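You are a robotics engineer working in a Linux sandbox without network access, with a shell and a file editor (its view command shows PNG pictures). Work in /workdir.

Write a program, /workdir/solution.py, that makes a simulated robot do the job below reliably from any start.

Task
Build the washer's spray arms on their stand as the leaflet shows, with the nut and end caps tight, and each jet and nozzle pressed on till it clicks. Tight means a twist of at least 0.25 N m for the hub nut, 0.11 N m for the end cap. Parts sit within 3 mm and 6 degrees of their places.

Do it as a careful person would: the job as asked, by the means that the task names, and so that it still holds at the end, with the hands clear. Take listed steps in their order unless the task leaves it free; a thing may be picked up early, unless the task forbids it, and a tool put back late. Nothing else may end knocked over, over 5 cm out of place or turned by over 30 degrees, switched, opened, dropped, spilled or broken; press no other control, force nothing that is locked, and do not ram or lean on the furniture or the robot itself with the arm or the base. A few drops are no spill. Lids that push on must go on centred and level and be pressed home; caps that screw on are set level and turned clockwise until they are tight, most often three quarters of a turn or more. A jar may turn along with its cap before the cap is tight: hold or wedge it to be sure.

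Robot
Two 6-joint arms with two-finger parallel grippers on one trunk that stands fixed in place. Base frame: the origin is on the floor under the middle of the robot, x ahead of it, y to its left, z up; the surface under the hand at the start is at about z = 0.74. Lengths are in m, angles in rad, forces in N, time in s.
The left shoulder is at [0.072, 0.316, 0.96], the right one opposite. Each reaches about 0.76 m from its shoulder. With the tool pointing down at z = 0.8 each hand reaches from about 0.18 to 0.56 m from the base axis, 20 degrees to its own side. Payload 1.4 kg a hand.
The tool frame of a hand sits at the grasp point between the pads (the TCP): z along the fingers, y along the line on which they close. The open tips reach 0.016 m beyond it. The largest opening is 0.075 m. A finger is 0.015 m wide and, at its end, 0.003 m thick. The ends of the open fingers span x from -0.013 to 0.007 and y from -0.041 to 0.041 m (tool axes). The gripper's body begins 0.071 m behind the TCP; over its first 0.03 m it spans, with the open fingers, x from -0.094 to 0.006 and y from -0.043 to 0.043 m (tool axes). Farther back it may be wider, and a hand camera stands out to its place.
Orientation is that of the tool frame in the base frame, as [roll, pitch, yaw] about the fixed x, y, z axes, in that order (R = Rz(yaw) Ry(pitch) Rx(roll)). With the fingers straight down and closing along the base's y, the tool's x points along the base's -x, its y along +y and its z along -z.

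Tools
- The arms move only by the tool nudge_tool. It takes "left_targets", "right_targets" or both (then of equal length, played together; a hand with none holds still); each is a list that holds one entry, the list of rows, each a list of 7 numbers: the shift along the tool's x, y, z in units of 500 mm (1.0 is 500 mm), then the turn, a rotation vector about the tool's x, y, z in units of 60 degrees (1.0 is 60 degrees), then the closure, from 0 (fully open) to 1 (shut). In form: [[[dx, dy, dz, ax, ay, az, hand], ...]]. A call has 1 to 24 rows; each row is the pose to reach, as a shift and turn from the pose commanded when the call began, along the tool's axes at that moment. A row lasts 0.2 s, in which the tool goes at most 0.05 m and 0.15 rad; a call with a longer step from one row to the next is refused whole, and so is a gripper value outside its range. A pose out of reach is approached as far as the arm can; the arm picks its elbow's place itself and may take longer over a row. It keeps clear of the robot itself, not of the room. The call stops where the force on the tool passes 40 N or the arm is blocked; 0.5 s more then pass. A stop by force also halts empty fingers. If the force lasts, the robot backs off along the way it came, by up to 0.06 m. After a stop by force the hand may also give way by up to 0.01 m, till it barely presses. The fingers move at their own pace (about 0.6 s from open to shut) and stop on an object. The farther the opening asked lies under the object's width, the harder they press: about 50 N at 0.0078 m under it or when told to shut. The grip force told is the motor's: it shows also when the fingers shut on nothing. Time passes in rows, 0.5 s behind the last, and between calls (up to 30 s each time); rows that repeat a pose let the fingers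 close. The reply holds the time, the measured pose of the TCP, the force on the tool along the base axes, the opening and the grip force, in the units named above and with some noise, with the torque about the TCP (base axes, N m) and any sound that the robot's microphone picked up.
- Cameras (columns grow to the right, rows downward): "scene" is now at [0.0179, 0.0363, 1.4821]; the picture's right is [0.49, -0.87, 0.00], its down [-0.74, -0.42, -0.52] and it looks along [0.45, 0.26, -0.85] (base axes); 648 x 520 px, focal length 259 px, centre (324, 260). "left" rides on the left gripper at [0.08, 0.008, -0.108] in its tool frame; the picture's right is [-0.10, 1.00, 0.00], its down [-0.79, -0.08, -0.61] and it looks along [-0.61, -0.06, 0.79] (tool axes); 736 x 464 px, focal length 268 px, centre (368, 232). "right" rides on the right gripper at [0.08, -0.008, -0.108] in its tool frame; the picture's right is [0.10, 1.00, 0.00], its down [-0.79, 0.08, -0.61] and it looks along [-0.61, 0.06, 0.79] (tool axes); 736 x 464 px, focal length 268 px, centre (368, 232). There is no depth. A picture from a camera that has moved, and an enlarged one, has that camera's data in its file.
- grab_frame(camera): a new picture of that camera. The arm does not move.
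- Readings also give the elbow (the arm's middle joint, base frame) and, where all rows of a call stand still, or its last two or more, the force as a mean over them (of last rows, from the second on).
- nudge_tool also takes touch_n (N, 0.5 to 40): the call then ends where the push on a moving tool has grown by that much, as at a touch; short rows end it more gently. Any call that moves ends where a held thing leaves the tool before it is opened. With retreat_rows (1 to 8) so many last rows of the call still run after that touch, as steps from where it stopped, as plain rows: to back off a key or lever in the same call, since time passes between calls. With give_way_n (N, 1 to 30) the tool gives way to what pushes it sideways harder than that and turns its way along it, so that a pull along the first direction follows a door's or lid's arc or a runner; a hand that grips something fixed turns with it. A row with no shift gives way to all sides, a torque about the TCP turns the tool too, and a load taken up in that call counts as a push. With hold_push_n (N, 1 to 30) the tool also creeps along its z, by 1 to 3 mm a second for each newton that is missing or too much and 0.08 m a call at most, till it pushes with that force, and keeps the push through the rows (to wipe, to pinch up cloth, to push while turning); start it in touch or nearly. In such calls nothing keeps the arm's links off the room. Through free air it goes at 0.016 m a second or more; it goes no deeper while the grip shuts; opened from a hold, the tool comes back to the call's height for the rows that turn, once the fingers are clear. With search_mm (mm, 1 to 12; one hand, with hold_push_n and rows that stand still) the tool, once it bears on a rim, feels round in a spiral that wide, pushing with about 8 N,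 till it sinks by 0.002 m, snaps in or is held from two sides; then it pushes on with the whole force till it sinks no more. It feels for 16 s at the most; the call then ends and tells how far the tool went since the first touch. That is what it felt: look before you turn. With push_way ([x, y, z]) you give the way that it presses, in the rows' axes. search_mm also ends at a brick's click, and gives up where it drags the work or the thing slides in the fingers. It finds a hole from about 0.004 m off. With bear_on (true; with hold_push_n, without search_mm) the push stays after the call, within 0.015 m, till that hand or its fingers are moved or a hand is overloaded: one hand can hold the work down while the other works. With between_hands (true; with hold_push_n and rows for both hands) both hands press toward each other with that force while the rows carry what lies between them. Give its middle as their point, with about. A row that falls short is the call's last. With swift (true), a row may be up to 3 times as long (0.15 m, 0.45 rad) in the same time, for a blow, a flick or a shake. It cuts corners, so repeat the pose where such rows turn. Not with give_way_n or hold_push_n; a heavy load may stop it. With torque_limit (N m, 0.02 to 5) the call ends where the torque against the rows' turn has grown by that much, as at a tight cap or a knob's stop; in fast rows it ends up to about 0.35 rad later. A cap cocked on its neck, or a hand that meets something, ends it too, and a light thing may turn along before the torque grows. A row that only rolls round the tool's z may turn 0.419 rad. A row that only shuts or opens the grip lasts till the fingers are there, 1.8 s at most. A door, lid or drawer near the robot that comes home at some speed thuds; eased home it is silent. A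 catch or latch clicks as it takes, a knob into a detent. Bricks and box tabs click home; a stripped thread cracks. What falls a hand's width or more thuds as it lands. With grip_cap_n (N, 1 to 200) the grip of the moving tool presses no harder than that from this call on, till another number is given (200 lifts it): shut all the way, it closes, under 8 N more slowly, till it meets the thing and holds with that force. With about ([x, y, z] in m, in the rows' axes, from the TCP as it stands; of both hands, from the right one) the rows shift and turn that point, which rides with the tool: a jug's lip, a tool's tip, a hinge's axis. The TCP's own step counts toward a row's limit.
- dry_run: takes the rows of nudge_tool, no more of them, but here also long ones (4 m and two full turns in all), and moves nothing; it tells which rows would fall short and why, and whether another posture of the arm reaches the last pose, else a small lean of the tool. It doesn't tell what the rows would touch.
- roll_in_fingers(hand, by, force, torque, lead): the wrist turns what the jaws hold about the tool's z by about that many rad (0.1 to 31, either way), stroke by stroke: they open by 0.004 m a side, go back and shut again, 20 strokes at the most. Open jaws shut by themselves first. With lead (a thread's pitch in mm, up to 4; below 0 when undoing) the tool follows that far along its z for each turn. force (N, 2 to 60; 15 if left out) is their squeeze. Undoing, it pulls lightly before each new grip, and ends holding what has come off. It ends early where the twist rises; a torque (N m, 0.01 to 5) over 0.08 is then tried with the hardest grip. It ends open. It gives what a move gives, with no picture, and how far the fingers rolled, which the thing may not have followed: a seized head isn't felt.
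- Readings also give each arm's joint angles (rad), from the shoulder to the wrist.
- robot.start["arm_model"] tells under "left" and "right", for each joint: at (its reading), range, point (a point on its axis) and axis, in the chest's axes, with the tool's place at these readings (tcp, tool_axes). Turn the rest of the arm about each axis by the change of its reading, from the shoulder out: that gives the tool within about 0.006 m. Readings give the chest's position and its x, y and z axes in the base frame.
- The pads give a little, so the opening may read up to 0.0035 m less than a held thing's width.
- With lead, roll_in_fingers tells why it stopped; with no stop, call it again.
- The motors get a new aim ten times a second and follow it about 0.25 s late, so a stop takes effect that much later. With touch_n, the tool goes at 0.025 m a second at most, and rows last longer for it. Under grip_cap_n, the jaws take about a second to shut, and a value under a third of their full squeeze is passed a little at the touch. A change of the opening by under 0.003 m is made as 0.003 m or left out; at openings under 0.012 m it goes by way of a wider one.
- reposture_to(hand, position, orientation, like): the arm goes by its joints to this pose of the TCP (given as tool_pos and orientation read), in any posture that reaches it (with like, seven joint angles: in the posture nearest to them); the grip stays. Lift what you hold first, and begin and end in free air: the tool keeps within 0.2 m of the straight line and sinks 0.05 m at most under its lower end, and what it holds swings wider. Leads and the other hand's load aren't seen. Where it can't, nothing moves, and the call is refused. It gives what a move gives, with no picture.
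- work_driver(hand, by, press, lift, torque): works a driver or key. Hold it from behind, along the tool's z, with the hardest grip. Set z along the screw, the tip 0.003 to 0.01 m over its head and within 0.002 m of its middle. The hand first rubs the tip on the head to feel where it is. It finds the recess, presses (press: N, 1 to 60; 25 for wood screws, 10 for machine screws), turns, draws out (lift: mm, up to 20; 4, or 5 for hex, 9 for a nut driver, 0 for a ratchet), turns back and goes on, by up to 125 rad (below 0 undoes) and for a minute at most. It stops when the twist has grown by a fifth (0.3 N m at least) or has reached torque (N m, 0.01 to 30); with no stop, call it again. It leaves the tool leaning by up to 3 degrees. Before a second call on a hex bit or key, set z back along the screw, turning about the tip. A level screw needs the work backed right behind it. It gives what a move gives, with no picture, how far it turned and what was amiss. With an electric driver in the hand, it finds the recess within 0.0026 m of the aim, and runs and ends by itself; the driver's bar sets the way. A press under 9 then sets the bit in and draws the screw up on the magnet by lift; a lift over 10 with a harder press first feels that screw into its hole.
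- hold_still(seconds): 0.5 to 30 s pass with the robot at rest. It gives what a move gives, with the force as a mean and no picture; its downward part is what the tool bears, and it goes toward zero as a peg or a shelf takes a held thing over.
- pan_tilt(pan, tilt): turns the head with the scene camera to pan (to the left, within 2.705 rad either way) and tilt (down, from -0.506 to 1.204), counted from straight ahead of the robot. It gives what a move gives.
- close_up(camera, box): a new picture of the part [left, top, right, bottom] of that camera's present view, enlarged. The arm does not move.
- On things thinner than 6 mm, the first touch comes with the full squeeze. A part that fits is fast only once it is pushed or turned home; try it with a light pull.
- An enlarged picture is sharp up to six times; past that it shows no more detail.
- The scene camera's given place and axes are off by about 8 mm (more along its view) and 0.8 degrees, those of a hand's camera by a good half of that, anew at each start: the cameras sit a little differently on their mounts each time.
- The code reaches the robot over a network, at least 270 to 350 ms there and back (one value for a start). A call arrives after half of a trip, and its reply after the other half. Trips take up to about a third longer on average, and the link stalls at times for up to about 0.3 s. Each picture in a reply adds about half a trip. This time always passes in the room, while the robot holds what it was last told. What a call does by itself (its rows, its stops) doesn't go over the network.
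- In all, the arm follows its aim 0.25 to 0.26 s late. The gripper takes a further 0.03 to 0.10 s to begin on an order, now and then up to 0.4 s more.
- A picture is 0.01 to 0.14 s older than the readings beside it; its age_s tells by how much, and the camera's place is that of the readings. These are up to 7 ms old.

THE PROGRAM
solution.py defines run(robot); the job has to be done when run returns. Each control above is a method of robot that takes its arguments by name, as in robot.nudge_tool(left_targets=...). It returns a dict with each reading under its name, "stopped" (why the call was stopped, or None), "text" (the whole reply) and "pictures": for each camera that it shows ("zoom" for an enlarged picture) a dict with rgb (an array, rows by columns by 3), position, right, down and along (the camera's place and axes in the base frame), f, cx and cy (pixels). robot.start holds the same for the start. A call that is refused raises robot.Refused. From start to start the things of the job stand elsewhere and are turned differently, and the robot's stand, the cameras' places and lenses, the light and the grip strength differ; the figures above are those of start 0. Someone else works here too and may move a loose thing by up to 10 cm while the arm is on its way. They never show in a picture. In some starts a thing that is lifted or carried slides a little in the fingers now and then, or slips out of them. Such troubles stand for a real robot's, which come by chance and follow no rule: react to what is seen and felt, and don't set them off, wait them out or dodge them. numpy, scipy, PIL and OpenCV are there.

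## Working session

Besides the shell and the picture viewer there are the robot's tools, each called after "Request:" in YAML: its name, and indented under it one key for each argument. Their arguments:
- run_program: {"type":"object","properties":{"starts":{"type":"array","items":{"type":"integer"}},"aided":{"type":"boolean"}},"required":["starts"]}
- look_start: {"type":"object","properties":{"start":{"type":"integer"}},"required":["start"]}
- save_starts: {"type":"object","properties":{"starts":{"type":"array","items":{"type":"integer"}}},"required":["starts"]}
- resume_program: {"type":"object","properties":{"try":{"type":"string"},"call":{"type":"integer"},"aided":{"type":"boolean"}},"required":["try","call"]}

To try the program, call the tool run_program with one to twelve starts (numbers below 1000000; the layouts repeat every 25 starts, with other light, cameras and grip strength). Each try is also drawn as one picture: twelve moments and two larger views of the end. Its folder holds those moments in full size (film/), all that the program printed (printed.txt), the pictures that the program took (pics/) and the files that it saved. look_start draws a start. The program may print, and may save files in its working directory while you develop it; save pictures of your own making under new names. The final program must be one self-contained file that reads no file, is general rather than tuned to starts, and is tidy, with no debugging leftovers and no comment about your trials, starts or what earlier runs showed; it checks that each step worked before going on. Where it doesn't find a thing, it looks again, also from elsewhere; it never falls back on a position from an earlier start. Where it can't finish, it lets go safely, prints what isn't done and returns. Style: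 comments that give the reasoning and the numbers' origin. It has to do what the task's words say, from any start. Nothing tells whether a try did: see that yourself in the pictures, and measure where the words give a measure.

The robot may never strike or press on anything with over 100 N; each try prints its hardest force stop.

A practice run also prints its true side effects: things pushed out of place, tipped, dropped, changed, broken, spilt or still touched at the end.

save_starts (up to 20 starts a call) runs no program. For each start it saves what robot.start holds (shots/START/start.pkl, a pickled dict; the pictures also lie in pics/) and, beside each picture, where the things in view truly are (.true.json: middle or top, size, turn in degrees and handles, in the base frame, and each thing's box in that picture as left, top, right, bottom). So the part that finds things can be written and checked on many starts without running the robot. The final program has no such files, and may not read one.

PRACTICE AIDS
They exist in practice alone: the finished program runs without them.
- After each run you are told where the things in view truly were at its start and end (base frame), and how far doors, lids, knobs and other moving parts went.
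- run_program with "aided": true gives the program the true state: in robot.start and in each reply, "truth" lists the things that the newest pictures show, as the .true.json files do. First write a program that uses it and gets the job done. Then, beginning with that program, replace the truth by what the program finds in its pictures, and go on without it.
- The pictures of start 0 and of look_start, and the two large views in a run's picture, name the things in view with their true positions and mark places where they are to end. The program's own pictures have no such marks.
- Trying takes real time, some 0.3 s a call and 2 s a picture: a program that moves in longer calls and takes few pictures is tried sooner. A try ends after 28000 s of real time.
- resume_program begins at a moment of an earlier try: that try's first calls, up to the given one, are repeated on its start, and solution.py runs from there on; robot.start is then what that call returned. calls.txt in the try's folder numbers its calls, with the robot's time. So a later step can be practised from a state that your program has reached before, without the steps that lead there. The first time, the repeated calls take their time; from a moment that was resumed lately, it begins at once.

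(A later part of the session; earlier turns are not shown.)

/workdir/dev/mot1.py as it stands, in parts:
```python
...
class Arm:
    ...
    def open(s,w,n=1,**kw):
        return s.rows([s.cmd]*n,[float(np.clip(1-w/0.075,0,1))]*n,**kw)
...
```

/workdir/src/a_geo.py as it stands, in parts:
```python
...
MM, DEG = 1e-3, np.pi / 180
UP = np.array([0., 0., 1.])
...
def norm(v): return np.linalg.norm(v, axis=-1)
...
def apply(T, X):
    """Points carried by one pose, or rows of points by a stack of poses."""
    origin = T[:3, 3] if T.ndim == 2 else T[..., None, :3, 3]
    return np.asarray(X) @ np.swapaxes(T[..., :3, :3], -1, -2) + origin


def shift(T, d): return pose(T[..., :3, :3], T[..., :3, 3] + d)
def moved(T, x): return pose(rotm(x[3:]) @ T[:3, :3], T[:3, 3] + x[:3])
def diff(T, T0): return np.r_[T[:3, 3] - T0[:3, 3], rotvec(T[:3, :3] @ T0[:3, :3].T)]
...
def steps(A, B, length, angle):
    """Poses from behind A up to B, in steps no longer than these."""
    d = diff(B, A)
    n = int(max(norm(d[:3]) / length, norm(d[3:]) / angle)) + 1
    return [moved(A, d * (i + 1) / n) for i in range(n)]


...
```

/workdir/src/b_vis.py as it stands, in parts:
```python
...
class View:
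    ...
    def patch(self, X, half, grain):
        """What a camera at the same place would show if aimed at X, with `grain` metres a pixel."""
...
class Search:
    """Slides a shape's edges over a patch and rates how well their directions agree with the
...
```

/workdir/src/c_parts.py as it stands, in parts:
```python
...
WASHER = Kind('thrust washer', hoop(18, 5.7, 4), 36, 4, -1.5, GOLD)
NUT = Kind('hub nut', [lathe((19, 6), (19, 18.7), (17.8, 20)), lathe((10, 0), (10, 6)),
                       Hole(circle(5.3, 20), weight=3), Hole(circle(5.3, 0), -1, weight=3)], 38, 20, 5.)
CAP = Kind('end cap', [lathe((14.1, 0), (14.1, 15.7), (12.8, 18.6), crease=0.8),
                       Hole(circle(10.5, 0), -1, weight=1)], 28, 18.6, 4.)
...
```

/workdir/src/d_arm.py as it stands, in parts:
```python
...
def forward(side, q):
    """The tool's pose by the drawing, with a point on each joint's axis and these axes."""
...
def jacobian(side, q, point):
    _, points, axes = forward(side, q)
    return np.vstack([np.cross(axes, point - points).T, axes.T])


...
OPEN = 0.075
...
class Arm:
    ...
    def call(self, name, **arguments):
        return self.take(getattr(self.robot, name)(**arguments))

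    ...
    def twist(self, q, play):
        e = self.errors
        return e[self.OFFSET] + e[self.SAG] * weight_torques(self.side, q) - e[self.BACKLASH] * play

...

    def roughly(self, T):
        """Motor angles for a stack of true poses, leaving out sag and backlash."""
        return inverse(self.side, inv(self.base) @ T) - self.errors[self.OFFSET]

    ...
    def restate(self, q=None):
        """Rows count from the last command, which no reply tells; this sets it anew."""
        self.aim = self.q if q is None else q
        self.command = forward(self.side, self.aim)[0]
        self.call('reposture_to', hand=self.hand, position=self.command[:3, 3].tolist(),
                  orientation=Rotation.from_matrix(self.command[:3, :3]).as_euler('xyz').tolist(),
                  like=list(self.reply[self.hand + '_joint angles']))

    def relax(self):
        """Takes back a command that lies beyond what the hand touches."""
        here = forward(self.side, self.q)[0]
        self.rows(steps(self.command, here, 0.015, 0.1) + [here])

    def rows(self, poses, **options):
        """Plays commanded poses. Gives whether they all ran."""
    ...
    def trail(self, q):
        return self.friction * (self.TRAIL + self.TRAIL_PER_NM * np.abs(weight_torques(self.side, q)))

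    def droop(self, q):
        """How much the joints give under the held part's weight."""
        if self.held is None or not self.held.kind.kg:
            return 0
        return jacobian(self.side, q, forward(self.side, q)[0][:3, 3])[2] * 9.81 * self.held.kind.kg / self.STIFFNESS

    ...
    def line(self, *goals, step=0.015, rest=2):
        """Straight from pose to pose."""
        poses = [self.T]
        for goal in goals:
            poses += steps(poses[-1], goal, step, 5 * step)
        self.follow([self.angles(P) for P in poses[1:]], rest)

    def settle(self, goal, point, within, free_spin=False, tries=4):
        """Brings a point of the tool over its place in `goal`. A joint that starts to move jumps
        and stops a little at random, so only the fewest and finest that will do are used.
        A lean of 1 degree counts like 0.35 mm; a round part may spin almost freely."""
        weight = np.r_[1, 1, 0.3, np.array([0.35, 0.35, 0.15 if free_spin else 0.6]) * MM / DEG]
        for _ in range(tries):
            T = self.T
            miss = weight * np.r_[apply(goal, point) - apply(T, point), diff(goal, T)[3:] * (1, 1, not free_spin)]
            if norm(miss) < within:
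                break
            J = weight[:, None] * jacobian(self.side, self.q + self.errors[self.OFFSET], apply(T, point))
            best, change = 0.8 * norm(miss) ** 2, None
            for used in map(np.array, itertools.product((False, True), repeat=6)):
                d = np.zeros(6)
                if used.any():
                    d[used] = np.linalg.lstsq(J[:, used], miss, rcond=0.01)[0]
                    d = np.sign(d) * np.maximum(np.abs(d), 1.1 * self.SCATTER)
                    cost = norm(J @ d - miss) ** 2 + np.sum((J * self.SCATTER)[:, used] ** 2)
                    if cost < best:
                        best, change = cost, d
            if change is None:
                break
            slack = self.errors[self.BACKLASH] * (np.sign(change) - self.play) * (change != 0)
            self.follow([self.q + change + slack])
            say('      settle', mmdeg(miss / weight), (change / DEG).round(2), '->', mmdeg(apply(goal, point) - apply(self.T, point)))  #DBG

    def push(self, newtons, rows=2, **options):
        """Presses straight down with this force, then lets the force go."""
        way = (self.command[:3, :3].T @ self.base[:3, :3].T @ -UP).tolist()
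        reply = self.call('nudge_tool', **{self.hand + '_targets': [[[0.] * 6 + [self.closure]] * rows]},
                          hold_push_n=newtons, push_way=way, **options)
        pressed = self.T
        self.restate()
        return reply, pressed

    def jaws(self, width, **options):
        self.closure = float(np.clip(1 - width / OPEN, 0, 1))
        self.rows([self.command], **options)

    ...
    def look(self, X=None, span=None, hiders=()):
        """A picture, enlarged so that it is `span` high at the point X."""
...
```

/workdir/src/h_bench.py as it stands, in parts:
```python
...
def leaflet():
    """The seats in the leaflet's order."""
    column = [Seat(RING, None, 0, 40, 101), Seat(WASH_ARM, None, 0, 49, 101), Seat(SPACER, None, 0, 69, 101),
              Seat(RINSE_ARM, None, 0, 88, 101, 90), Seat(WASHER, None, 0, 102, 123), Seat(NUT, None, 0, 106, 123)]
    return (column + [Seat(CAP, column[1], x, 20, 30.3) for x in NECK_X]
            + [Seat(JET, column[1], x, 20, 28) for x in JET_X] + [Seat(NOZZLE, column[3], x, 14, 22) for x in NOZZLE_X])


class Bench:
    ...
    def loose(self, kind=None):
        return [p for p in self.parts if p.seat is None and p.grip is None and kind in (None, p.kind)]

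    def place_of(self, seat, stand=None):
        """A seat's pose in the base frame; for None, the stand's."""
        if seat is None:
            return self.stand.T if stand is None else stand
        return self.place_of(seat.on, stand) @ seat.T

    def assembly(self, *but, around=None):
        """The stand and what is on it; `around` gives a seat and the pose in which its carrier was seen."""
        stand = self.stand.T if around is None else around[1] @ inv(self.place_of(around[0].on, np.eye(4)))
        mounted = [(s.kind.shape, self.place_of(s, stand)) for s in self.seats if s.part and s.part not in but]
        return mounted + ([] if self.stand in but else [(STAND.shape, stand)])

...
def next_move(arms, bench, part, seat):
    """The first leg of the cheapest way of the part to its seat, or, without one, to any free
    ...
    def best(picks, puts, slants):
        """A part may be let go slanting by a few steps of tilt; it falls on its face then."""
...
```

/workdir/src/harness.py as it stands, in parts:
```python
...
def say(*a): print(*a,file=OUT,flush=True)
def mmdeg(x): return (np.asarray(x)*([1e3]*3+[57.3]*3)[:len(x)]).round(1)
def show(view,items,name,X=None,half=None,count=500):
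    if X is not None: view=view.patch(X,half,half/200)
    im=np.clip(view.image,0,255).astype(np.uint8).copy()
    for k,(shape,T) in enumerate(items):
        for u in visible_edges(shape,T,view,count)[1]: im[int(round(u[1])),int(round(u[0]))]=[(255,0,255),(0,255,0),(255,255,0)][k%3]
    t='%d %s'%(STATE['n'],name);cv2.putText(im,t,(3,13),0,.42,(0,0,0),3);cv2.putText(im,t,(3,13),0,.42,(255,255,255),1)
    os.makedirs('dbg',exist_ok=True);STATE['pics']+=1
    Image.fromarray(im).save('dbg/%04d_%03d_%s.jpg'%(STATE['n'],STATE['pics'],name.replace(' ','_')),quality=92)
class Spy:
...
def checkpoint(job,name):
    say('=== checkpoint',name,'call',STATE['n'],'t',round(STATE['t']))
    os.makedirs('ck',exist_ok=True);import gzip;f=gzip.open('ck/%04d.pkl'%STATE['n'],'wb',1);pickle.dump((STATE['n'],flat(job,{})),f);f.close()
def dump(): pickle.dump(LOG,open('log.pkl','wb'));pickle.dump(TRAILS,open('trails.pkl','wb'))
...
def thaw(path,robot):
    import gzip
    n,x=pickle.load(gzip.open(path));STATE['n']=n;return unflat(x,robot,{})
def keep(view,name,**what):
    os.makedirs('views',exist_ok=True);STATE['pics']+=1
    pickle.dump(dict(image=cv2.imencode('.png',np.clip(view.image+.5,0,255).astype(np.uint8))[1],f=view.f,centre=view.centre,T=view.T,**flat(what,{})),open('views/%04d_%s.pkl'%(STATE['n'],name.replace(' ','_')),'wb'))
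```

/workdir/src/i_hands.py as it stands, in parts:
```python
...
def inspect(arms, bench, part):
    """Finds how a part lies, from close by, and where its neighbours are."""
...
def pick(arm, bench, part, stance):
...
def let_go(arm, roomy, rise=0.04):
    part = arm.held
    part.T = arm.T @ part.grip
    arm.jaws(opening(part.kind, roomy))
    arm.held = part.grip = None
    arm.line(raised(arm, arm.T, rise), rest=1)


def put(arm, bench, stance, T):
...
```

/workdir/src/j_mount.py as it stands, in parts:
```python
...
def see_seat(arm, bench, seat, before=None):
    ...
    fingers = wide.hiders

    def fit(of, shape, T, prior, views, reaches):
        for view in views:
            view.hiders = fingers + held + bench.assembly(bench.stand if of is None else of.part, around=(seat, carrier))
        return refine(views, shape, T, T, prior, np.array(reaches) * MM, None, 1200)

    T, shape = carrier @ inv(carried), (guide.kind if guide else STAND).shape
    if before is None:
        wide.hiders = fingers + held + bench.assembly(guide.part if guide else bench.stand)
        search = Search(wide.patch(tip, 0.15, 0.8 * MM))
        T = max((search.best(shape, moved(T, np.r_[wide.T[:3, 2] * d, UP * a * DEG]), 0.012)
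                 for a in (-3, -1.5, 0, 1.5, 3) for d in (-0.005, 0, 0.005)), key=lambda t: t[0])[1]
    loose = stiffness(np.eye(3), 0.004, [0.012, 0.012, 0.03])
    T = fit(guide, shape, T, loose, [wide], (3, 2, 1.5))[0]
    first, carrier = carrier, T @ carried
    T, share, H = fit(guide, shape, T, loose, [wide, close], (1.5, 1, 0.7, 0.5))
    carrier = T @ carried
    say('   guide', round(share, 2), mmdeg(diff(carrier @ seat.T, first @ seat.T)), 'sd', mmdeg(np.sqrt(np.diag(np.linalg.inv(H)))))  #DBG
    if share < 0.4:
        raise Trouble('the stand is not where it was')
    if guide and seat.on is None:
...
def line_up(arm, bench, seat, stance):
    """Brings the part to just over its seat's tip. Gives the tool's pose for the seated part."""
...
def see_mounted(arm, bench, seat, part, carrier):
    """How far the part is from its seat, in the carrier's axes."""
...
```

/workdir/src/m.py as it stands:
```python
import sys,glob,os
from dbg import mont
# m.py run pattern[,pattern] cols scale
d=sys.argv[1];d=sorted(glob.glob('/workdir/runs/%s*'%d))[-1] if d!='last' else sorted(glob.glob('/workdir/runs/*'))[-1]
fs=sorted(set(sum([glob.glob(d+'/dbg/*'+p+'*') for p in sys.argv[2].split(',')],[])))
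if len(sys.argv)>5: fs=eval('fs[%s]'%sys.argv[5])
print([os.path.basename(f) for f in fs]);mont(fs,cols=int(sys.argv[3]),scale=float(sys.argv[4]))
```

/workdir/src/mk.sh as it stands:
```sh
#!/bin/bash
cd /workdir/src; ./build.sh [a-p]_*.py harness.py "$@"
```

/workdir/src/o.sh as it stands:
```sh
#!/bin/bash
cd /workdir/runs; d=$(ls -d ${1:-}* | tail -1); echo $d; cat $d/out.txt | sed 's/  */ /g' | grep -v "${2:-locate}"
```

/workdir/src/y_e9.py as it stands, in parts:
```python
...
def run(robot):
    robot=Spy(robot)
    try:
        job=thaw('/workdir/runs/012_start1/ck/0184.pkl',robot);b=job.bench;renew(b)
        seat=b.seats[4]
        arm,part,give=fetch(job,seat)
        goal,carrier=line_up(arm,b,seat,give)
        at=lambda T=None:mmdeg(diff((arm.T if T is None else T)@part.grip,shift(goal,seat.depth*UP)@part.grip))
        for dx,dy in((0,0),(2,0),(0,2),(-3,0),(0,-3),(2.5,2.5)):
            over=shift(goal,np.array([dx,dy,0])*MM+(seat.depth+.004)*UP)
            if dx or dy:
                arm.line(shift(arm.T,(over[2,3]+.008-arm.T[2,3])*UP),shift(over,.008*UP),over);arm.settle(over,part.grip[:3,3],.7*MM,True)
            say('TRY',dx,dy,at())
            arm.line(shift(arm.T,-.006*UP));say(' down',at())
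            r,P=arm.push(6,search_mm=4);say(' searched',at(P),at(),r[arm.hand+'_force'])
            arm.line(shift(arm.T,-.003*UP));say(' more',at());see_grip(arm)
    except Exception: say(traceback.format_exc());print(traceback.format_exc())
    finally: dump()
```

```bash
cd /workdir/src; python - <<'E'
s=open('d_arm.py').read()
old=s[s.index("    def push(self"):s.index("    def jaws(")]
new='''    def bear(self, newtons, point):
        """Presses straight down at this point. The joints are springs, so each is commanded ahead
        by its share of the force's torque, and by its friction."""
        torque = -newtons * jacobian(self.side, self.q + self.errors[self.OFFSET], point)[2]
        ahead = torque / self.STIFFNESS
        command = forward(self.side, self.q + ahead + np.clip(2 * ahead, -self.trail(self.q), self.trail(self.q)))[0]
        return self.rows(steps(self.command, command, 0.008, 0.05) + [command] * 2)

'''
s=s.replace(old,old+new)
open('d_arm.py','w').write(s)
E
cat > y_e10.py <<'E'
from j_mount import *
class Job: pass
def fetch(job,seat):
    b=job.bench
    part=min(b.loose(seat.kind),key=lambda p:norm(p.middle-b.place_of(seat)[:3,3]))
    while 1:
        inspect(job.arms,b,part)
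        arm,take,give,T=next_move(job.arms,b,part,seat)
        pick(arm,b,part,take)
        if T is None: return arm,part,give
        put(arm,b,give,T)
def renew(b):
    for s,n in zip(b.seats,leaflet()): s.T,s.depth=n.T,n.depth
def run(robot):
    robot=Spy(robot)
    try:
        job=thaw('/workdir/runs/012_start1/ck/0184.pkl',robot);b=job.bench;renew(b)
        for seat in [b.seats[i] for i in (4,5,6,8,12)]:
            arm,part,give=fetch(job,seat)
            goal,carrier=line_up(arm,b,seat,give)
            job.now=(arm,part,give,goal,carrier,seat);checkpoint(job,'over '+seat.kind.name)
            at=lambda w:say(w,mmdeg(diff(arm.T@part.grip,shift(goal,seat.depth*UP)@part.grip)),arm.reply[arm.hand+'_force'],arm.reply[arm.hand+'_torque'],arm.width)
            at('over')
            arm.line(shift(arm.T,-.012*UP),step=.004);at('down')
            P=lambda:(arm.T@part.grip)[:3,3]
            arm.bear(4,P());at('bear 4')
            if seat.kind is WASHER: arm.bear(4,P());at('bear 4')
            elif seat.kind in(NUT,CAP):
                arm.bear(8,P());at('bear 8');arm.relax();at('relaxed')
                view=arm.look(P(),.07);show(view,[],'set');keep(view,'set')
                for k in range(3):
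                    r=arm.call('roll_in_fingers',hand=arm.hand,by=12.,force=25.,torque=.35 if seat.kind is NUT else .2,lead=1.5);at('rolled')
                    view=arm.look(P(),.07);show(view,[],'rolled');keep(view,'rolled')
                    if 'twist' in r['text'] or 'tight' in r['text']: break
                arm.closure=1-arm.width/OPEN;arm.restate()
            else:
                for f in(8,12,16,20,25,30):
                    arm.bear(f,P());at('bear %d'%f)
                    if 'click' in arm.reply['text']: break
                arm.relax();at('relaxed')
            let_go(arm,give[1],0.04)
            see_mounted(arm,b,seat,part,carrier)
            checkpoint(job,seat.kind.name)
    except Exception: say(traceback.format_exc());print(traceback.format_exc())
    finally: dump()
E
./mk.sh x_truth.py y_e10.py
```

```text
(no output)
```

Request:
resume_program:
  try: "012_start1"
  call: 184
  aided: true

```text
start 1: the program ran to its end; ended at 425 s after 38 calls; force stops 0; side effects: wa nut is still touched; picture: runs/014_start1/film.png
truly, at the start (base frame, m): arm stand middle [0.458, 0.048, 0.802], turned 108.0 degrees; bearing ring middle [0.542, 0.449, 0.752], turned -14.0 degrees; wash arm middle [0.545, 0.29, 0.772], turned 0.0 degrees; arm spacer middle [0.718, -0.311, 0.757], turned 24.0 degrees; rinse arm middle [0.545, -0.17, 0.768], turned 0.0 degrees; thrust washer middle [0.505, -0.3, 0.76], turned -90.0 degrees; hub nut middle [0.38, -0.277, 0.758], turned 39.0 degrees; end cap middle [0.41, 0.42, 0.757], turned -90.0 degrees; end cap middle [0.46, 0.4, 0.757], turned -141.0 degrees; wash jet middle [0.333, 0.431, 0.749], turned 56.0 degrees; wash jet middle [0.47, 0.355, 0.757], turned -90.0 degrees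; wash jet middle [0.674, 0.444, 0.757], turned -60.0 degrees; rinse nozzle middle [0.458, -0.324, 0.757], turned -103.0 degrees; rinse nozzle middle [0.507, -0.097, 0.749], turned 66.0 degrees; rinse nozzle middle [0.51, -0.238, 0.757], turned -84.0 degrees; rinse nozzle middle [0.673, -0.251, 0.757], turned -102.0 degrees
truly, at the end (base frame, m): arm stand middle [0.364, 0.059, 0.802], turned 108.0 degrees; wash arm middle [0.365, 0.06, 0.804], turned -72.0 degrees; rinse arm middle [0.365, 0.06, 0.839], turned 18.0 degrees; thrust washer middle [0.365, 0.058, 0.844], turned -67.0 degrees; hub nut middle [0.379, -0.278, 0.794], turned 39.0 degrees; end cap middle [0.41, 0.42, 0.757], turned -90.0 degrees; end cap middle [0.46, 0.4, 0.757], turned -141.0 degrees; wash jet middle [0.333, 0.431, 0.749], turned 56.0 degrees; wash jet middle [0.47, 0.355, 0.757], turned -90.0 degrees; wash jet middle [0.53, 0.355, 0.757], turned -90.0 degrees; wash jet middle [0.674, 0.444, 0.757], turned -60.0 degrees; rinse nozzle middle [0.458, -0.324, 0.757], turned -103.0 degrees; rinse nozzle middle [0.51, -0.238, 0.757], turned -84.0 degrees; spray arm nozzle board middle [0.545, -0.245, 0.752], turned -90.0 degrees
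Traceback (most recent call last):
  File "solution.py", line 1590, in run
    arm,part,give=fetch(job,seat)
                  ~~~~~^^^^^^^^^^
  File "solution.py", line 1580, in fetch
    pick(arm,b,part,take)
    ~~~~^^^^^^^^^^^^^^^^^
  File "solution.py", line 1331, in pick
    see_grip(arm)
    ~~~~~~~~^^^^^
  File "solution.py", line 1303, in see_grip
    raise Trouble('the %s is no longer in the fingers' % kind.name)
<run_path>.Trouble: the hub nut is no longer in the fingers
```

```bash
cd /workdir/src; ./o.sh 014 xxx | cut -c1-300; python m.py 014 mounted,inspect_hub,hover_hub,grip_hub 2 0.9
```

```text
014_start1
 locate thrust washer [(0.96, 0.97, 1), (0.79, 0.72, 25), (0.77, 0.71, 27), (0.75, 0.77, 26)]
 inspect thrust washer 0.97 [-0.7 -0.2 0.2] [-0.0084 0.0066 0.9999] ground 0.758
 plan thrust washer 3.8 right tilts [15, 15] roomy 1 1 to None
 locate thrust washer [(0.97, 0.95, 1)]
 hover thrust washer 0.95 [ 0.2 -0.6 0.4 -0.2 0.5 0.1]
 settle [-0.4 -2.7 0.3 -0.2 0.1 -0. ] [0. 0. 0. 0. 0.88 0. ] -> [ 0.4 -0.1 1.3]
 shut 0.0343 51.6 [-0.6 0.2 -2. -0.7 0. 0.2]
 grip thrust washer 0.85 0.85 change [ 0.2 -0.4 -1. -0.5 0.3 0.2] middle [-0.2 -0.4 12. ] sd [0.3 0.1 0.3 0.2 0.2 1. ] width 0.0343
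 guide 0.81 [ 3.6 -1.4 -1.6 0.6 -0.6 -0.2] sd [0.2 0.1 0.3 0.2 0.2 0.1]
 post 0.69 [-0.5 0.7 0.1 -0. 0. -0.4]
 grip thrust washer 0.9 0.88 change [-0.2 0.1 0.5 -0.6 0. 0.1] middle [-0.4 -0.3 12.6] sd [0.2 0.3 0.3 0.2 0.2 1. ] width 0.0343
 settle [ 2.4 1.6 3. 0.4 -0.1 -0. ] [ 0. -0.52 0. 0. 1.85 5.14] -> [0.4 2.5 1.9]
 settle [0.4 2.5 1.9 0.2 0.3 0. ] [0. 0. 0. 0. 1.2 5.17] -> [-0.6 2.3 2. ]
 settle [-0.6 2.3 2. -0.2 0.5 0. ] [0. 0. 0. 0. 0. 2.15] -> [-0. 0.8 1.6]
 guide 0.76 [-0.3 0.6 -0.7 -0.5 -0.2 0.2] sd [0.2 0.2 0.2 0.2 0.2 0.1]
 post 0.69 [-0.2 0.2 -0.3 -0. -0. -0.1]
 settle [-0.5 1.6 -0.6 -1.5 0.1 0. ] [0. 0. 0. 0. 0. 1.47] -> [-0.2 0.9 -0.4]
 settle [-0.2 0.9 -0.4 -1.7 -0.1 0. ] [0. 0. 0. 0. 0. 0.8] -> [-0.1 0.5 -0.6]
 lined up [ 0.1 -0.5 25.6 1.9 0.1 -14.7]
=== checkpoint over thrust washer call 206 t 397
over [ 0.1 -0.5 4.6 1.9 0.1 -14.7] [2.2, 3.9, -2.0] [0.05, 0.09, 0.08] 0.0343
down [ 0. -0.3 -7. 2.2 0.1 -15. ] [0.0, 0.8, 3.3] [-0.08, 0.16, 0.08] 0.0343
bear 4 [ -1.4 -1.9 -15.3 1.4 0.5 -15. ] [-1.2, 0.1, 5.2] [0.08, 0.04, 0.0] 0.0343
bear 4 [ -1.6 -1.6 -15.4 1.4 0.5 -14.9] [0.3, -1.1, 7.7] [0.07, 0.11, 0.01] 0.0343
 guide 0.5 [-0.9 -0.7 0.2 -0.7 0.9 -0.3] sd [0.2 0.2 0.3 0.3 0.2 0.1]
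 post 0.56 [ 0.9 0.4 0.7 0. -0. 0.5]
 mounted thrust washer 0.38 [ 0.3 0.3 0.4 -0.3 -0.4 -0.1] [ 0.49 0.51 0.53 0.53 0.45 0.39 0.24 0.12 0.03 -0.04 -0.04 -0.05 -0.04 -0.05 -0.06 -0.07]
=== checkpoint thrust washer call 213 t 405
 locate hub nut [(0.76, 0.81, 1), (0.72, 0.8, 8), (0.71, 0.69, 19), (0.69, 0.69, 18)]
 inspect hub nut 0.81 [-2.2 -0.8 0.9] [-0.0059 0.0167 0.9998] ground 0.7487
 plan hub nut 5.0 right tilts [1, 0] roomy 1 1 to None
 locate hub nut [(0.78, 0.78, 1)]
 hover hub nut 0.78 [ 0.4 -1.6 0.2 0.1 -0.1 -0.1]
 shut 0.0369 52.0 [-0. 0.3 -0.7 -0. 0.1 0.6]
 grip hub nut 0.24 0.53 change [-0.3 -0.4 0.2 -0.2 -0.4 -0.1] middle [ 0.3 -0.4 10.8] sd [0.1 0.2 0.2 0.3 0.3 1.1] width 0.0369
Traceback (most recent call last):
 File "solution.py", line 1590, in run
 arm,part,give=fetch(job,seat)
 ~~~~~^^^^^^^^^^
 File "solution.py", line 1580, in fetch
 pick(arm,b,part,take)
 ~~~~^^^^^^^^^^^^^^^^^
 File "solution.py", line 1331, in pick
 see_grip(arm)
 ~~~~~~~~^^^^^
 File "solution.py", line 1303, in see_grip
 raise Trouble('the %s is no longer in the fingers' % kind.name)
<run_path>.Trouble: the hub nut is no longer in the fingers

['0213_021_mounted_thrust_washer_0.38.jpg', '0215_023_inspect_hub_nut_0.81.jpg', '0218_025_hover_hub_nut_0.78.jpg', '0222_027_grip_hub_nut_0.24.jpg']
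```

View /workdir/pics/a.png

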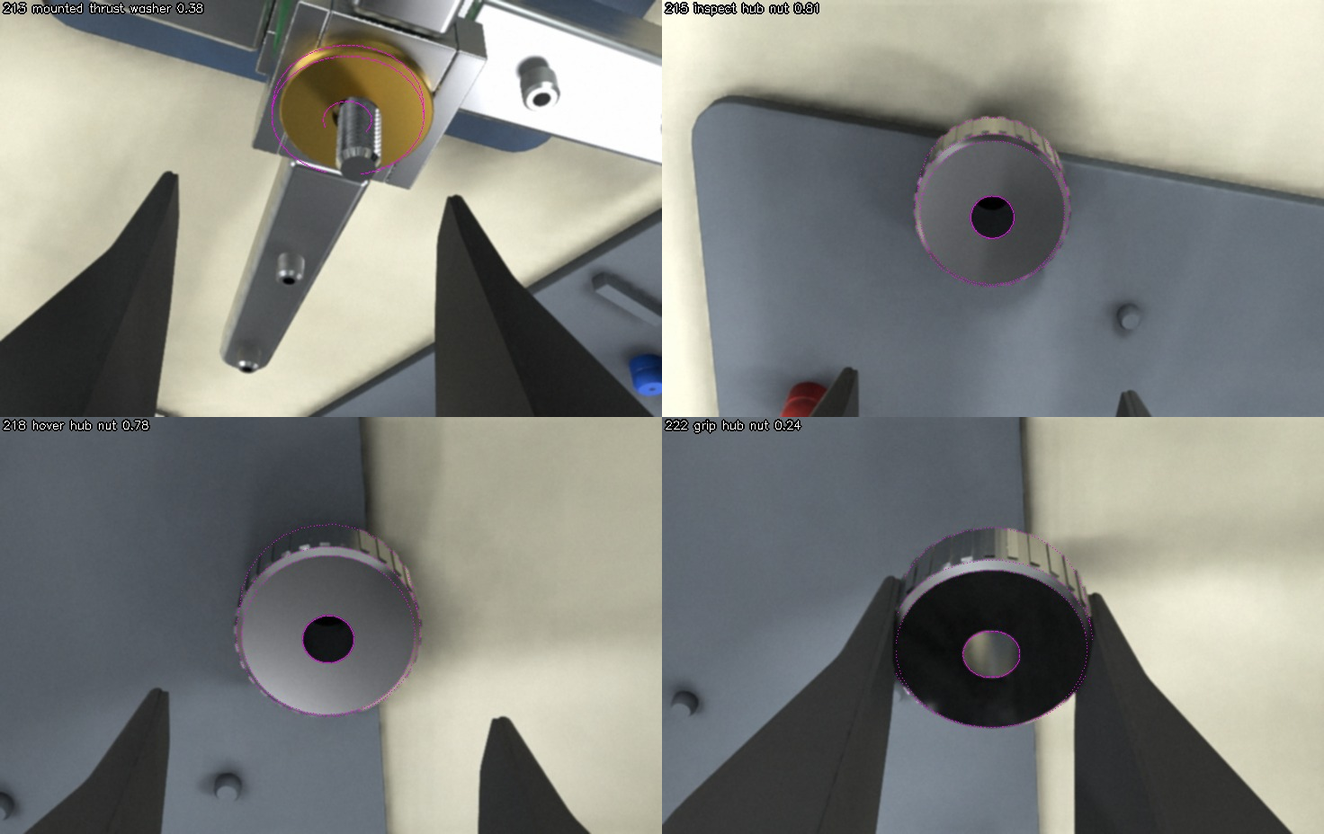

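```bash
cd /workdir/src; sed -i 's/Hole(circle(5.3, 20), weight=3), Hole(circle(5.3, 0), -1, weight=3)/Hole(circle(5.3, 20), 1, 3, False), Hole(circle(5.3, 0), -1, 3, False)/' c_parts.py; python m.py 014 seat 3 0.75
```

```text
['0197_007_seat_0.69.jpg', '0197_009_seat_0.69.jpg', '0204_013_seat_0.69.jpg', '0204_015_seat_0.69.jpg', '0213_017_seat_0.56.jpg', '0213_019_seat_0.56.jpg']
```

View /workdir/pics/a.png

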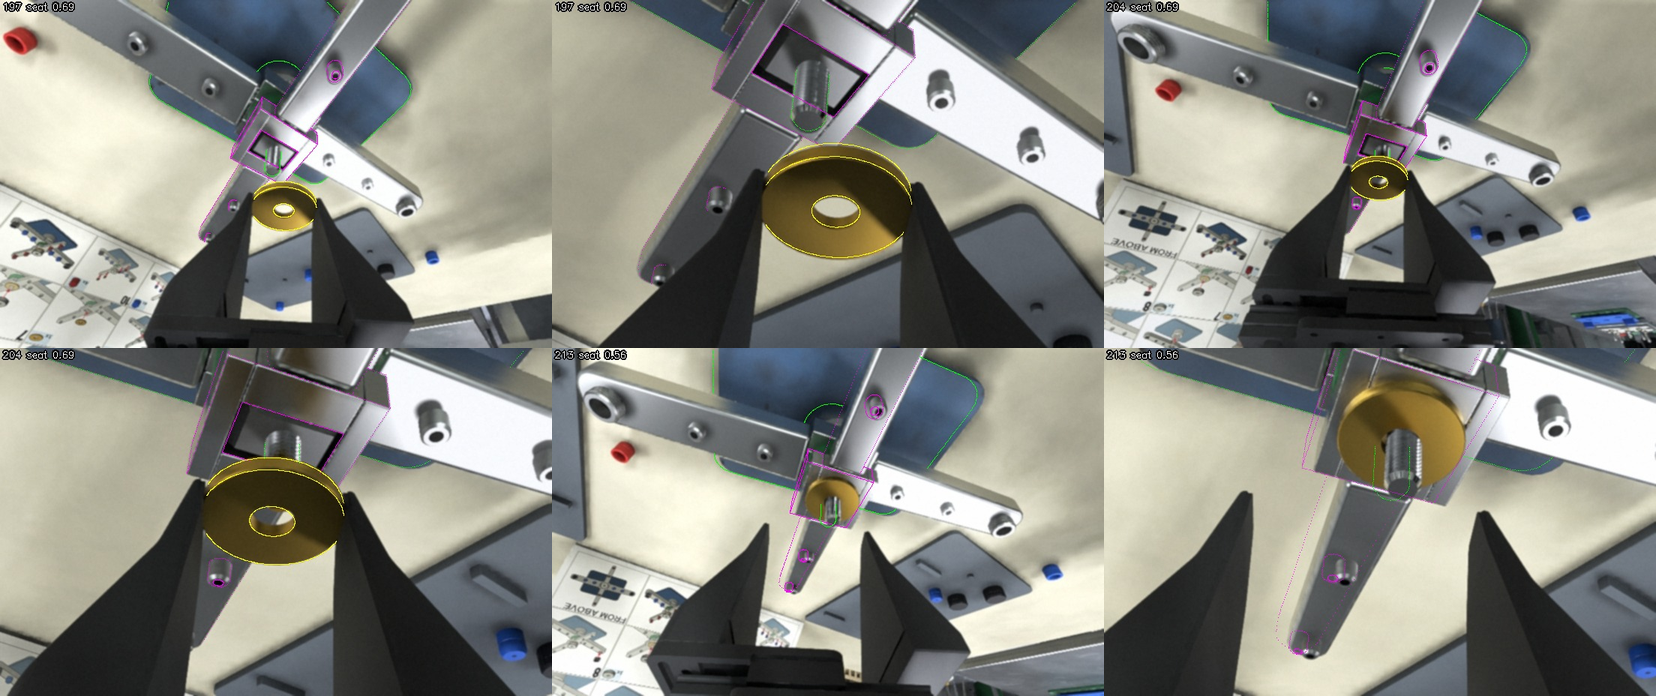

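```bash
cd /workdir/src; cat > t9.py <<'E'
import pickle,glob,numpy as np
np.set_printoptions(precision=2,suppress=True,linewidth=200)
D=57.3
for j in range(6):
    print('joint',j)
    out=[]
    for f in sorted(glob.glob('/workdir/runs/01[1-9]*/trails.pkl')):
        for side,start,at,lead,q,n,path,held in pickle.load(open(f,'rb')):
            if len(path)==1 and abs(at[j]-start[j])>1e-4: out.append('%s%+.2f>%+.2f(%.2f)'%('LR'[side<0],(at[j]-start[j])*D,(q[j]-start[j])*D,abs(lead[j])*D))
    print(' '.join(out))
E
python t9.py
```

```text
joint 0
R+1.55>+1.18(0.41) R+0.14>+0.18(0.33)
joint 1
L-0.64>-0.26(1.72) L-0.67>-0.10(1.41) L-0.70>-1.09(1.97) L+0.50>+0.58(1.41) L-0.68>-0.10(1.29) L-1.03>-0.15(1.88) L-0.48>-0.48(2.68) R-0.39>-0.14(1.44) R+0.56>+0.41(1.72) R-0.62>-0.23(1.47) R+0.27>+0.08(1.47) R+0.16>+0.06(1.47) R-0.45>-0.12(1.47) R+0.24>+0.10(1.48) R+0.23>+0.07(1.41) R-0.86>-0.24(1.44) R+0.28>+0.17(1.45) R+0.23>-0.01(1.38) R+0.24>-0.01(1.03) R+0.16>-0.01(1.41) R-0.93>-0.10(1.40) R-1.53>-1.24(2.24) R+0.30>+0.12(1.40) R+0.24>+0.04(1.34) R-0.79>-0.43(1.41) R+0.28>-0.08(1.42) R+0.23>+0.04(1.36) R-0.52>-0.16(1.48)
joint 2
L-1.21>-0.73(1.09) L-0.61>-0.32(1.58) R+0.82>+0.72(0.91) R+1.12>+0.37(0.62) R+0.45>+0.05(0.73) R+1.04>+0.03(0.74) R+0.42>+0.01(0.75) R+0.75>+0.31(0.71) R+0.99>-0.05(1.15) R+0.41>+0.10(0.71) R+1.15>+1.05(0.51) R+0.48>+0.10(0.69) R+0.94>+0.23(0.69) R+0.61>+1.01(1.40) R+0.96>+0.29(1.01) R+0.45>+0.03(0.69) R+0.99>+0.99(0.66) R+1.02>+0.47(0.70) R+0.41>+0.03(0.66)
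joint 3
L-0.52>-0.49(1.71) L+0.90>+1.44(1.56) R-1.36>-1.10(1.63) R-1.28>-0.42(1.04) R-0.61>-0.11(1.20) R-1.21>-0.01(1.18) R-0.59>-0.07(1.23) R-1.21>-0.01(1.16) R-0.59>-0.14(1.16) R-1.43>-1.38(1.10) R-0.61>-0.08(1.10) R-1.37>-1.04(1.04) R-0.59>-0.07(1.04) R-1.36>-0.67(0.98) R-0.59>-0.07(0.98)
joint 4
L+1.86>+1.98(0.87) L+1.00>+0.77(0.76) L+0.64>+0.46(0.81) L+0.49>+0.69(0.98) L-0.44>-0.31(0.70) L+0.93>+0.82(0.85) R-2.93>-2.71(1.00) R+3.61>+3.08(1.00) R-0.86>-0.53(1.02) R+1.36>+1.07(1.21) R-1.62>-1.21(1.04) R-1.28>-1.26(1.46) R-1.29>-1.23(1.48) R-1.44>-1.23(1.06) R-2.17>-2.32(1.06) R-2.99>-2.68(1.06) R+0.88>+0.93(1.17) R+1.85>+1.63(1.09) R+1.20>+1.32(1.30)
joint 5
L+2.24>+2.22(0.70) L-1.30>-1.10(0.70) L+8.53>+8.59(0.69) L+2.91>+2.98(0.68) L-1.18>-1.08(0.68) L+2.41>+2.49(0.68) L+0.88>+0.85(0.61) L+0.89>+0.65(0.64) L-1.16>-0.87(0.57) L+1.26>+1.32(0.66) L+0.61>+0.60(0.60) L-1.13>-0.90(0.66) L+0.40>+0.20(0.66) R+0.79>+0.44(0.70) R-18.13>-17.79(0.71) R+10.15>+9.73(0.73) R-0.79>-0.74(0.71) R+1.48>+1.07(0.70) R+0.38>+0.52(1.12) R-0.18>-0.21(0.89) R+4.06>+3.72(0.73) R+1.83>+2.05(0.95) R+1.29>+1.17(0.73) R+1.85>+1.41(0.77) R+0.36>+0.73(1.20) R-3.89>-3.76(0.77) R-4.25>-4.25(0.78) R-4.78>-4.77(0.78) R-0.93>-1.09(0.79) R-2.60>-2.71(0.79) R-8.01>-8.06(0.79) R-1.38>-1.22(0.74) R-0.53>-0.76(0.90) R-8.35>-8.32(0.78) R-0.91>-0.99(0.81) R-0.99>-1.13(0.72) R-0.75>-0.54(0.59) R+5.28>+5.11(0.71) R+5.17>+5.05(0.72) R+2.15>+2.19(0.73) R+1.47>+1.20(0.54) R+0.80>+0.88(0.81)
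```

```bash
cd /workdir/src; python - <<'E'
s=open('d_arm.py').read()
s=s.replace('''    def roughly(self, T):''','''    def levers(self, point):
        """The Jacobian at a point that is given in the tool's axes."""
        q = self.q + self.twist(self.q, self.play)
        return jacobian(self.side, q, apply(forward(self.side, q)[0], point))

    def roughly(self, T):''')
s=s.replace("J = weight[:, None] * jacobian(self.side, self.q + self.errors[self.OFFSET], apply(T, point))","J = weight[:, None] * self.levers(point)")
s=s.replace("cost = norm(J @ d - miss) ** 2 + np.sum((J * self.SCATTER)[:, used] ** 2)","cost = norm(J @ d - miss) ** 2 + np.sum((J * (self.SCATTER + 0.05 * np.abs(d)))[:, used] ** 2)")
s=s.replace("weight = np.r_[1, 1, 0.3,","weight = np.r_[1, 1, 0.2,")
s=s.replace("torque = -newtons * jacobian(self.side, self.q + self.errors[self.OFFSET], point)[2]","torque = -newtons * self.levers(point)[2]")
s=s.replace("return jacobian(self.side, q, forward(self.side, q)[0][:3, 3])[2] * 9.81","return jacobian(self.side, q, forward(self.side, q)[0][:3, 3])[2] * 9.81")
open('d_arm.py','w').write(s)
s=open('j_mount.py').read()
old=s[s.index("    if before is None:\n        wide.hiders"):s.index("    loose = stiffness")]
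new='''    wide.hiders = fingers + held + bench.assembly(guide.part if guide else bench.stand, around=(seat, carrier))
    search = Search(wide.patch(tip, 0.15, 0.8 * MM))
    swings, depths = ((-3, -1.5, 0, 1.5, 3), (-0.005, 0, 0.005)) if before is None else ((-1.5, 0, 1.5), (0,))
    T = max((search.best(shape, moved(T, np.r_[wide.T[:3, 2] * d, UP * a * DEG]), 0.012 if before is None else 0.005)
             for a in swings for d in depths), key=lambda t: t[0])[1]
'''
s=s.replace(old,new)
open('j_mount.py','w').write(s)
s=open('y_e10.py').read()
s=s.replace("P=lambda:(arm.T@part.grip)[:3,3]","P=lambda:part.grip[:3,3]").replace("arm.look(P(),.07)","arm.look(apply(arm.T,P()),.07)")
open('y_e10.py','w').write(s)
E
./mk.sh x_truth.py y_e10.py
```

```text
(no output)
```

Request:
resume_program:
  try: "012_start1"
  call: 184
  aided: true

```text
start 1: the program ran to its end; ended at 477 s after 67 calls; force stops 0; side effects: none; picture: runs/015_start1/film.png
truly, at the start (base frame, m): arm stand middle [0.458, 0.048, 0.802], turned 108.0 degrees; bearing ring middle [0.542, 0.449, 0.752], turned -14.0 degrees; wash arm middle [0.545, 0.29, 0.772], turned 0.0 degrees; arm spacer middle [0.718, -0.311, 0.757], turned 24.0 degrees; rinse arm middle [0.545, -0.17, 0.768], turned 0.0 degrees; thrust washer middle [0.505, -0.3, 0.76], turned -90.0 degrees; hub nut middle [0.38, -0.277, 0.758], turned 39.0 degrees; end cap middle [0.41, 0.42, 0.757], turned -90.0 degrees; end cap middle [0.46, 0.4, 0.757], turned -141.0 degrees; wash jet middle [0.333, 0.431, 0.749], turned 56.0 degrees; wash jet middle [0.47, 0.355, 0.757], turned -90.0 degrees; wash jet middle [0.674, 0.444, 0.757], turned -60.0 degrees; rinse nozzle middle [0.458, -0.324, 0.757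], turned -103.0 degrees; rinse nozzle middle [0.507, -0.097, 0.749], turned 66.0 degrees; rinse nozzle middle [0.51, -0.238, 0.757], turned -84.0 degrees; rinse nozzle middle [0.673, -0.251, 0.757], turned -102.0 degrees
truly, at the end (base frame, m): arm stand middle [0.364, 0.059, 0.802], turned 108.0 degrees; wash arm middle [0.365, 0.06, 0.804], turned -72.0 degrees; rinse arm middle [0.364, 0.06, 0.839], turned 18.0 degrees; thrust washer middle [0.365, 0.058, 0.844], turned -53.0 degrees; hub nut middle [0.364, 0.059, 0.865], turned -96.0 degrees; end cap middle [0.41, 0.42, 0.757], turned -90.0 degrees; end cap middle [0.46, 0.4, 0.757], turned -141.0 degrees; wash jet middle [0.333, 0.431, 0.749], turned 56.0 degrees; wash jet middle [0.47, 0.355, 0.757], turned -90.0 degrees; wash jet middle [0.53, 0.355, 0.757], turned -90.0 degrees; rinse nozzle middle [0.458, -0.324, 0.757], turned -103.0 degrees; rinse nozzle middle [0.51, -0.238, 0.757], turned -84.0 degrees; spray arm jet board middle [0.545, 0.365, 0.748], turned -90.0 degrees
Traceback (most recent call last):
  File "solution.py", line 1595, in run
    arm,part,give=fetch(job,seat)
                  ~~~~~^^^^^^^^^^
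  File "solution.py", line 1584, in fetch
    arm,take,give,T=next_move(job.arms,b,part,seat)
                    ~~~~~~~~~^^^^^^^^^^^^^^^^^^^^^^
  File "solution.py", line 1196, in next_move
    raise Trouble('found no way for the %s' % kind.name)
<run_path>.Trouble: found no way for the end cap
```

```bash
cd /workdir/src; ./o.sh 015 | cut -c1-420
```

```text
015_start1
 inspect thrust washer 0.96 [-0.5 -0.1 0.6] [-0.0082 0.0067 0.9999] ground 0.7584
 plan thrust washer 3.8 right tilts [15, 15] roomy 1 1 to None
 hover thrust washer 0.95 [ 0.1 -1.3 -0.1 0. 0.2 0.1]
 shut 0.0346 52.0 [ 0.2 0.9 -0.9 0.1 0.1 0.3]
 grip thrust washer 0.82 0.85 change [ 0.1 -0.3 -0.6 -0.3 0.7 -0. ] middle [ 0.8 -0.4 13.1] sd [0.3 0.1 0.3 0.2 0.2 1. ] width 0.0346
 guide 0.8 [ 3.6 -1.3 -2.2 0.5 -0.5 -0.2] sd [0.2 0.2 0.3 0.2 0.2 0.1]
 post 0.75 [-0.5 0.8 0.2 0. 0. -0.3]
 grip thrust washer 0.91 0.86 change [-0.2 0.1 0.3 -0.4 0.1 0.1] middle [ 0.6 -0.2 13.4] sd [0.2 0.2 0.3 0.2 0.2 1. ] width 0.0346
 guide 0.8 [-1. -0.2 -0.7 0.1 -0.2 0.4] sd [0.1 0.1 0.2 0.2 0.2 0.1]
 post 0.7 [-0.8 0.3 -0.4 -0. 0. -0. ]
 settle [-1.9 -0.3 -1.5 0.3 -0.2 0. ] [0. 0.57 0. 0. 0. 1.46] -> [-0.9 -0.3 2.2]
 lined up [ 0.9 0.3 22.8 -0.3 0.7 -1.3]
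=== checkpoint over thrust washer call 201 t 389
over [ 0.9 0.3 1.8 -0.3 0.7 -1.3] [-0.4, 0.6, 3.2] [-0.02, 0.18, 0.09] 0.0346
down [ 1. 0.2 -8.5 -0.3 0.7 -1.5] [-0.8, 0.3, 3.2] [-0.06, 0.15, 0.11] 0.0346
bear 4 [ -0.4 -1.1 -15.7 -0.8 1.1 -1.5] [-2.5, -2.1, 4.6] [0.06, 0.0, 0.0] 0.0346
bear 4 [ -0.8 -1.2 -16.2 -0.9 1.1 -1.5] [-1.0, -0.4, 7.7] [-0.03, 0.08, 0.0] 0.0346
 guide 0.77 [-1.9 3.1 0.5 0. 0.2 0.2] sd [0.1 0.2 0.2 0.2 0.2 0.1]
 post 0.67 [ 0.1 -0.1 -0.1 0. 0.1 0.2]
 mounted thrust washer 0.88 [-1.3 0.3 0.4 0.7 -0.6 -0.2] [0.74 0.85 0.84 0.87 0.86 0.72 0.48 0.32 0.22 0.14 0.08 0.03 0.01 0.02 0.03 0.03]
=== checkpoint thrust washer call 208 t 398
 inspect hub nut 0.79 [-1.8 -2. 2. ] [-0.0798 0.1055 0.9912] ground 0.7488
 plan hub nut 5.0 right tilts [8, 0] roomy 1 1 to None
 hover hub nut 0.77 [-0.1 -0.5 -1.2 1.5 1.8 -0.1]
 settle [ 1.4 0.1 0.6 0.2 -0.2 -0. ] [0. 0. 0. 0. 0.27 2.17] -> [-0.4 1. 0.8]
 shut 0.0372 51.2 [ 0.4 -0.9 -0.9 -0.4 -0.2 -2.2]
 grip hub nut 0.78 0.87 change [ 1.6 -0.3 -0.3 -0.4 4.9 0.1] middle [ 1.5 -0.4 9.9] sd [0.2 0.2 0.2 0.2 0.2 1.1] width 0.0372
 guide 0.86 [-2.1 0.2 -5.1 -1.2 0.5 0.2] sd [0.1 0.1 0.2 0.2 0.2 0.1]
 post 0.66 [-0.1 -0.1 0.1 0. -0. 0.3]
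 grip hub nut 0.64 0.83 change [-0.1 -0. 0. 0. -0.1 0. ] middle [ 1.5 -0.4 9.9] sd [0.2 0.1 0.2 0.2 0.2 1.1] width 0.0372
 settle [ 1.3 -0.7 0.7 -0.1 -0.3 -0. ] [ 0. 0. 0. 0. 0.48 -0.41] -> [ 1.1 -0.7 0.6]
 guide 0.82 [ 0.9 0.6 0.9 -0.4 -0.2 -0.3] sd [0.2 0.1 0.3 0.2 0.3 0.1]
 post 0.54 [ 0.3 0.4 -0. -0. 0. 0.9]
 settle [ 2.5 0.8 0.5 -0.2 -0.1 -0. ] [ 0. 0. 0. 0. 0.73 -2.81] -> [0.1 0.6 2. ]
 settle [ 0.1 0.6 2. 0.2 0.5 -0. ] [ 0. 0. 0. 0. 0. -0.68] -> [-0.5 1.4 5.7]
 settle [-0.5 1.4 5.7 0.7 0.5 -0. ] [ 0. -0.7 0. 0. -0.45 0.59] -> [-0.2 1.1 6.5]
 settle [-0.2 1.1 6.5 0.5 0.4 -0. ] [ 0. -0.79 0. 0. -0.35 0.83] -> [-0.2 1.3 6.3]
 lined up [ 0.2 -1.3 14.7 -0.5 -0.5 2.6]
=== checkpoint over hub nut call 231 t 440
over [ 0.2 -1.3 -2.3 -0.5 -0.5 2.6] [5.4, 6.3, -1.8] [-0.19, -0.01, 0.13] 0.0372
down [-0.1 -1.6 -5.2 -0.1 -0.7 2.4] [7.7, 7.7, 12.7] [-0.28, 0.25, 0.07] 0.0372
bear 4 [ 0. -1.9 -6.1 -0.2 -0.6 2.3] [3.8, 5.1, 10.9] [-0.08, 0.09, 0.07] 0.0372
bear 8 [-0.1 -2.4 -6.4 -0.4 -0.5 2.3] [-3.4, -3.9, 10.8] [0.03, -0.06, 0.06] 0.0372
relaxed [ 0.3 -1.6 -5.3 -0.2 -0.6 2.4] [1.0, 0.5, 1.0] [0.05, -0.03, -0.05] 0.0372
 [237 roll_in_fingers 450s] {'hand': 'right', 'by': 12.0, 'force': 25.0, 'torque': 0.35, 'lead': 1.5} ['fingers rolled: 0.0', 'strokes: 0', 'stopped: the wrist has no room to roll']
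rolled [ 0.7 -1.6 -5.2 -0.2 -0.6 2.4] [-1.4, -0.7, -0.8] [0.09, -0.06, -0.02] 0.0374
 [239 roll_in_fingers 453s] {'hand': 'right', 'by': 12.0, 'force': 25.0, 'torque': 0.35, 'lead': 1.5} ['fingers rolled: 0.0', 'strokes: 0', 'stopped: the wrist has no room to roll']
rolled [ 0.7 -1.6 -5.2 -0.2 -0.6 2.4] [-1.3, -2.2, 0.8] [0.1, -0.11, -0.03] 0.0374
 [241 roll_in_fingers 456s] {'hand': 'right', 'by': 12.0, 'force': 25.0, 'torque': 0.35, 'lead': 1.5} ['fingers rolled: 0.0', 'strokes: 0', 'stopped: the wrist has no room to roll']
rolled [ 0.7 -1.7 -5.2 -0.2 -0.6 2.4] [-2.0, -2.9, -0.1] [0.18, -0.11, 0.01] 0.0374
 guide 0.78 [-0.8 -0.8 -0.4 0.1 0. -0.9] sd [0.1 0.1 0.3 0.3 0.2 0.1]
 post 0.67 [ 0. 0.4 -0.3 0. -0. 0.6]
 mounted hub nut 0.64 [-0.7 0.6 10.1 -0. -0.6 0.1] [0.29 0.28 0.25 0.2 0.21 0.24 0.26 0.31 0.35 0.41 0.49 0.6 0.62 0.65 0.62 0.6 ]
=== checkpoint hub nut call 247 t 461
 inspect end cap 0.86 [-1.9 4.2 1.6] [-0.0218 -0.0081 0.9997] ground 0.7492
Traceback (most recent call last):
 File "solution.py", line 1595, in run
 arm,part,give=fetch(job,seat)
 ~~~~~^^^^^^^^^^
 File "solution.py", line 1584, in fetch
 arm,take,give,T=next_move(job.arms,b,part,seat)
 ~~~~~~~~~^^^^^^^^^^^^^^^^^^^^^^
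 File "solution.py", line 1196, in next_move
 raise Trouble('found no way for the %s' % kind.name)
<run_path>.Trouble: found no way for the end cap
```

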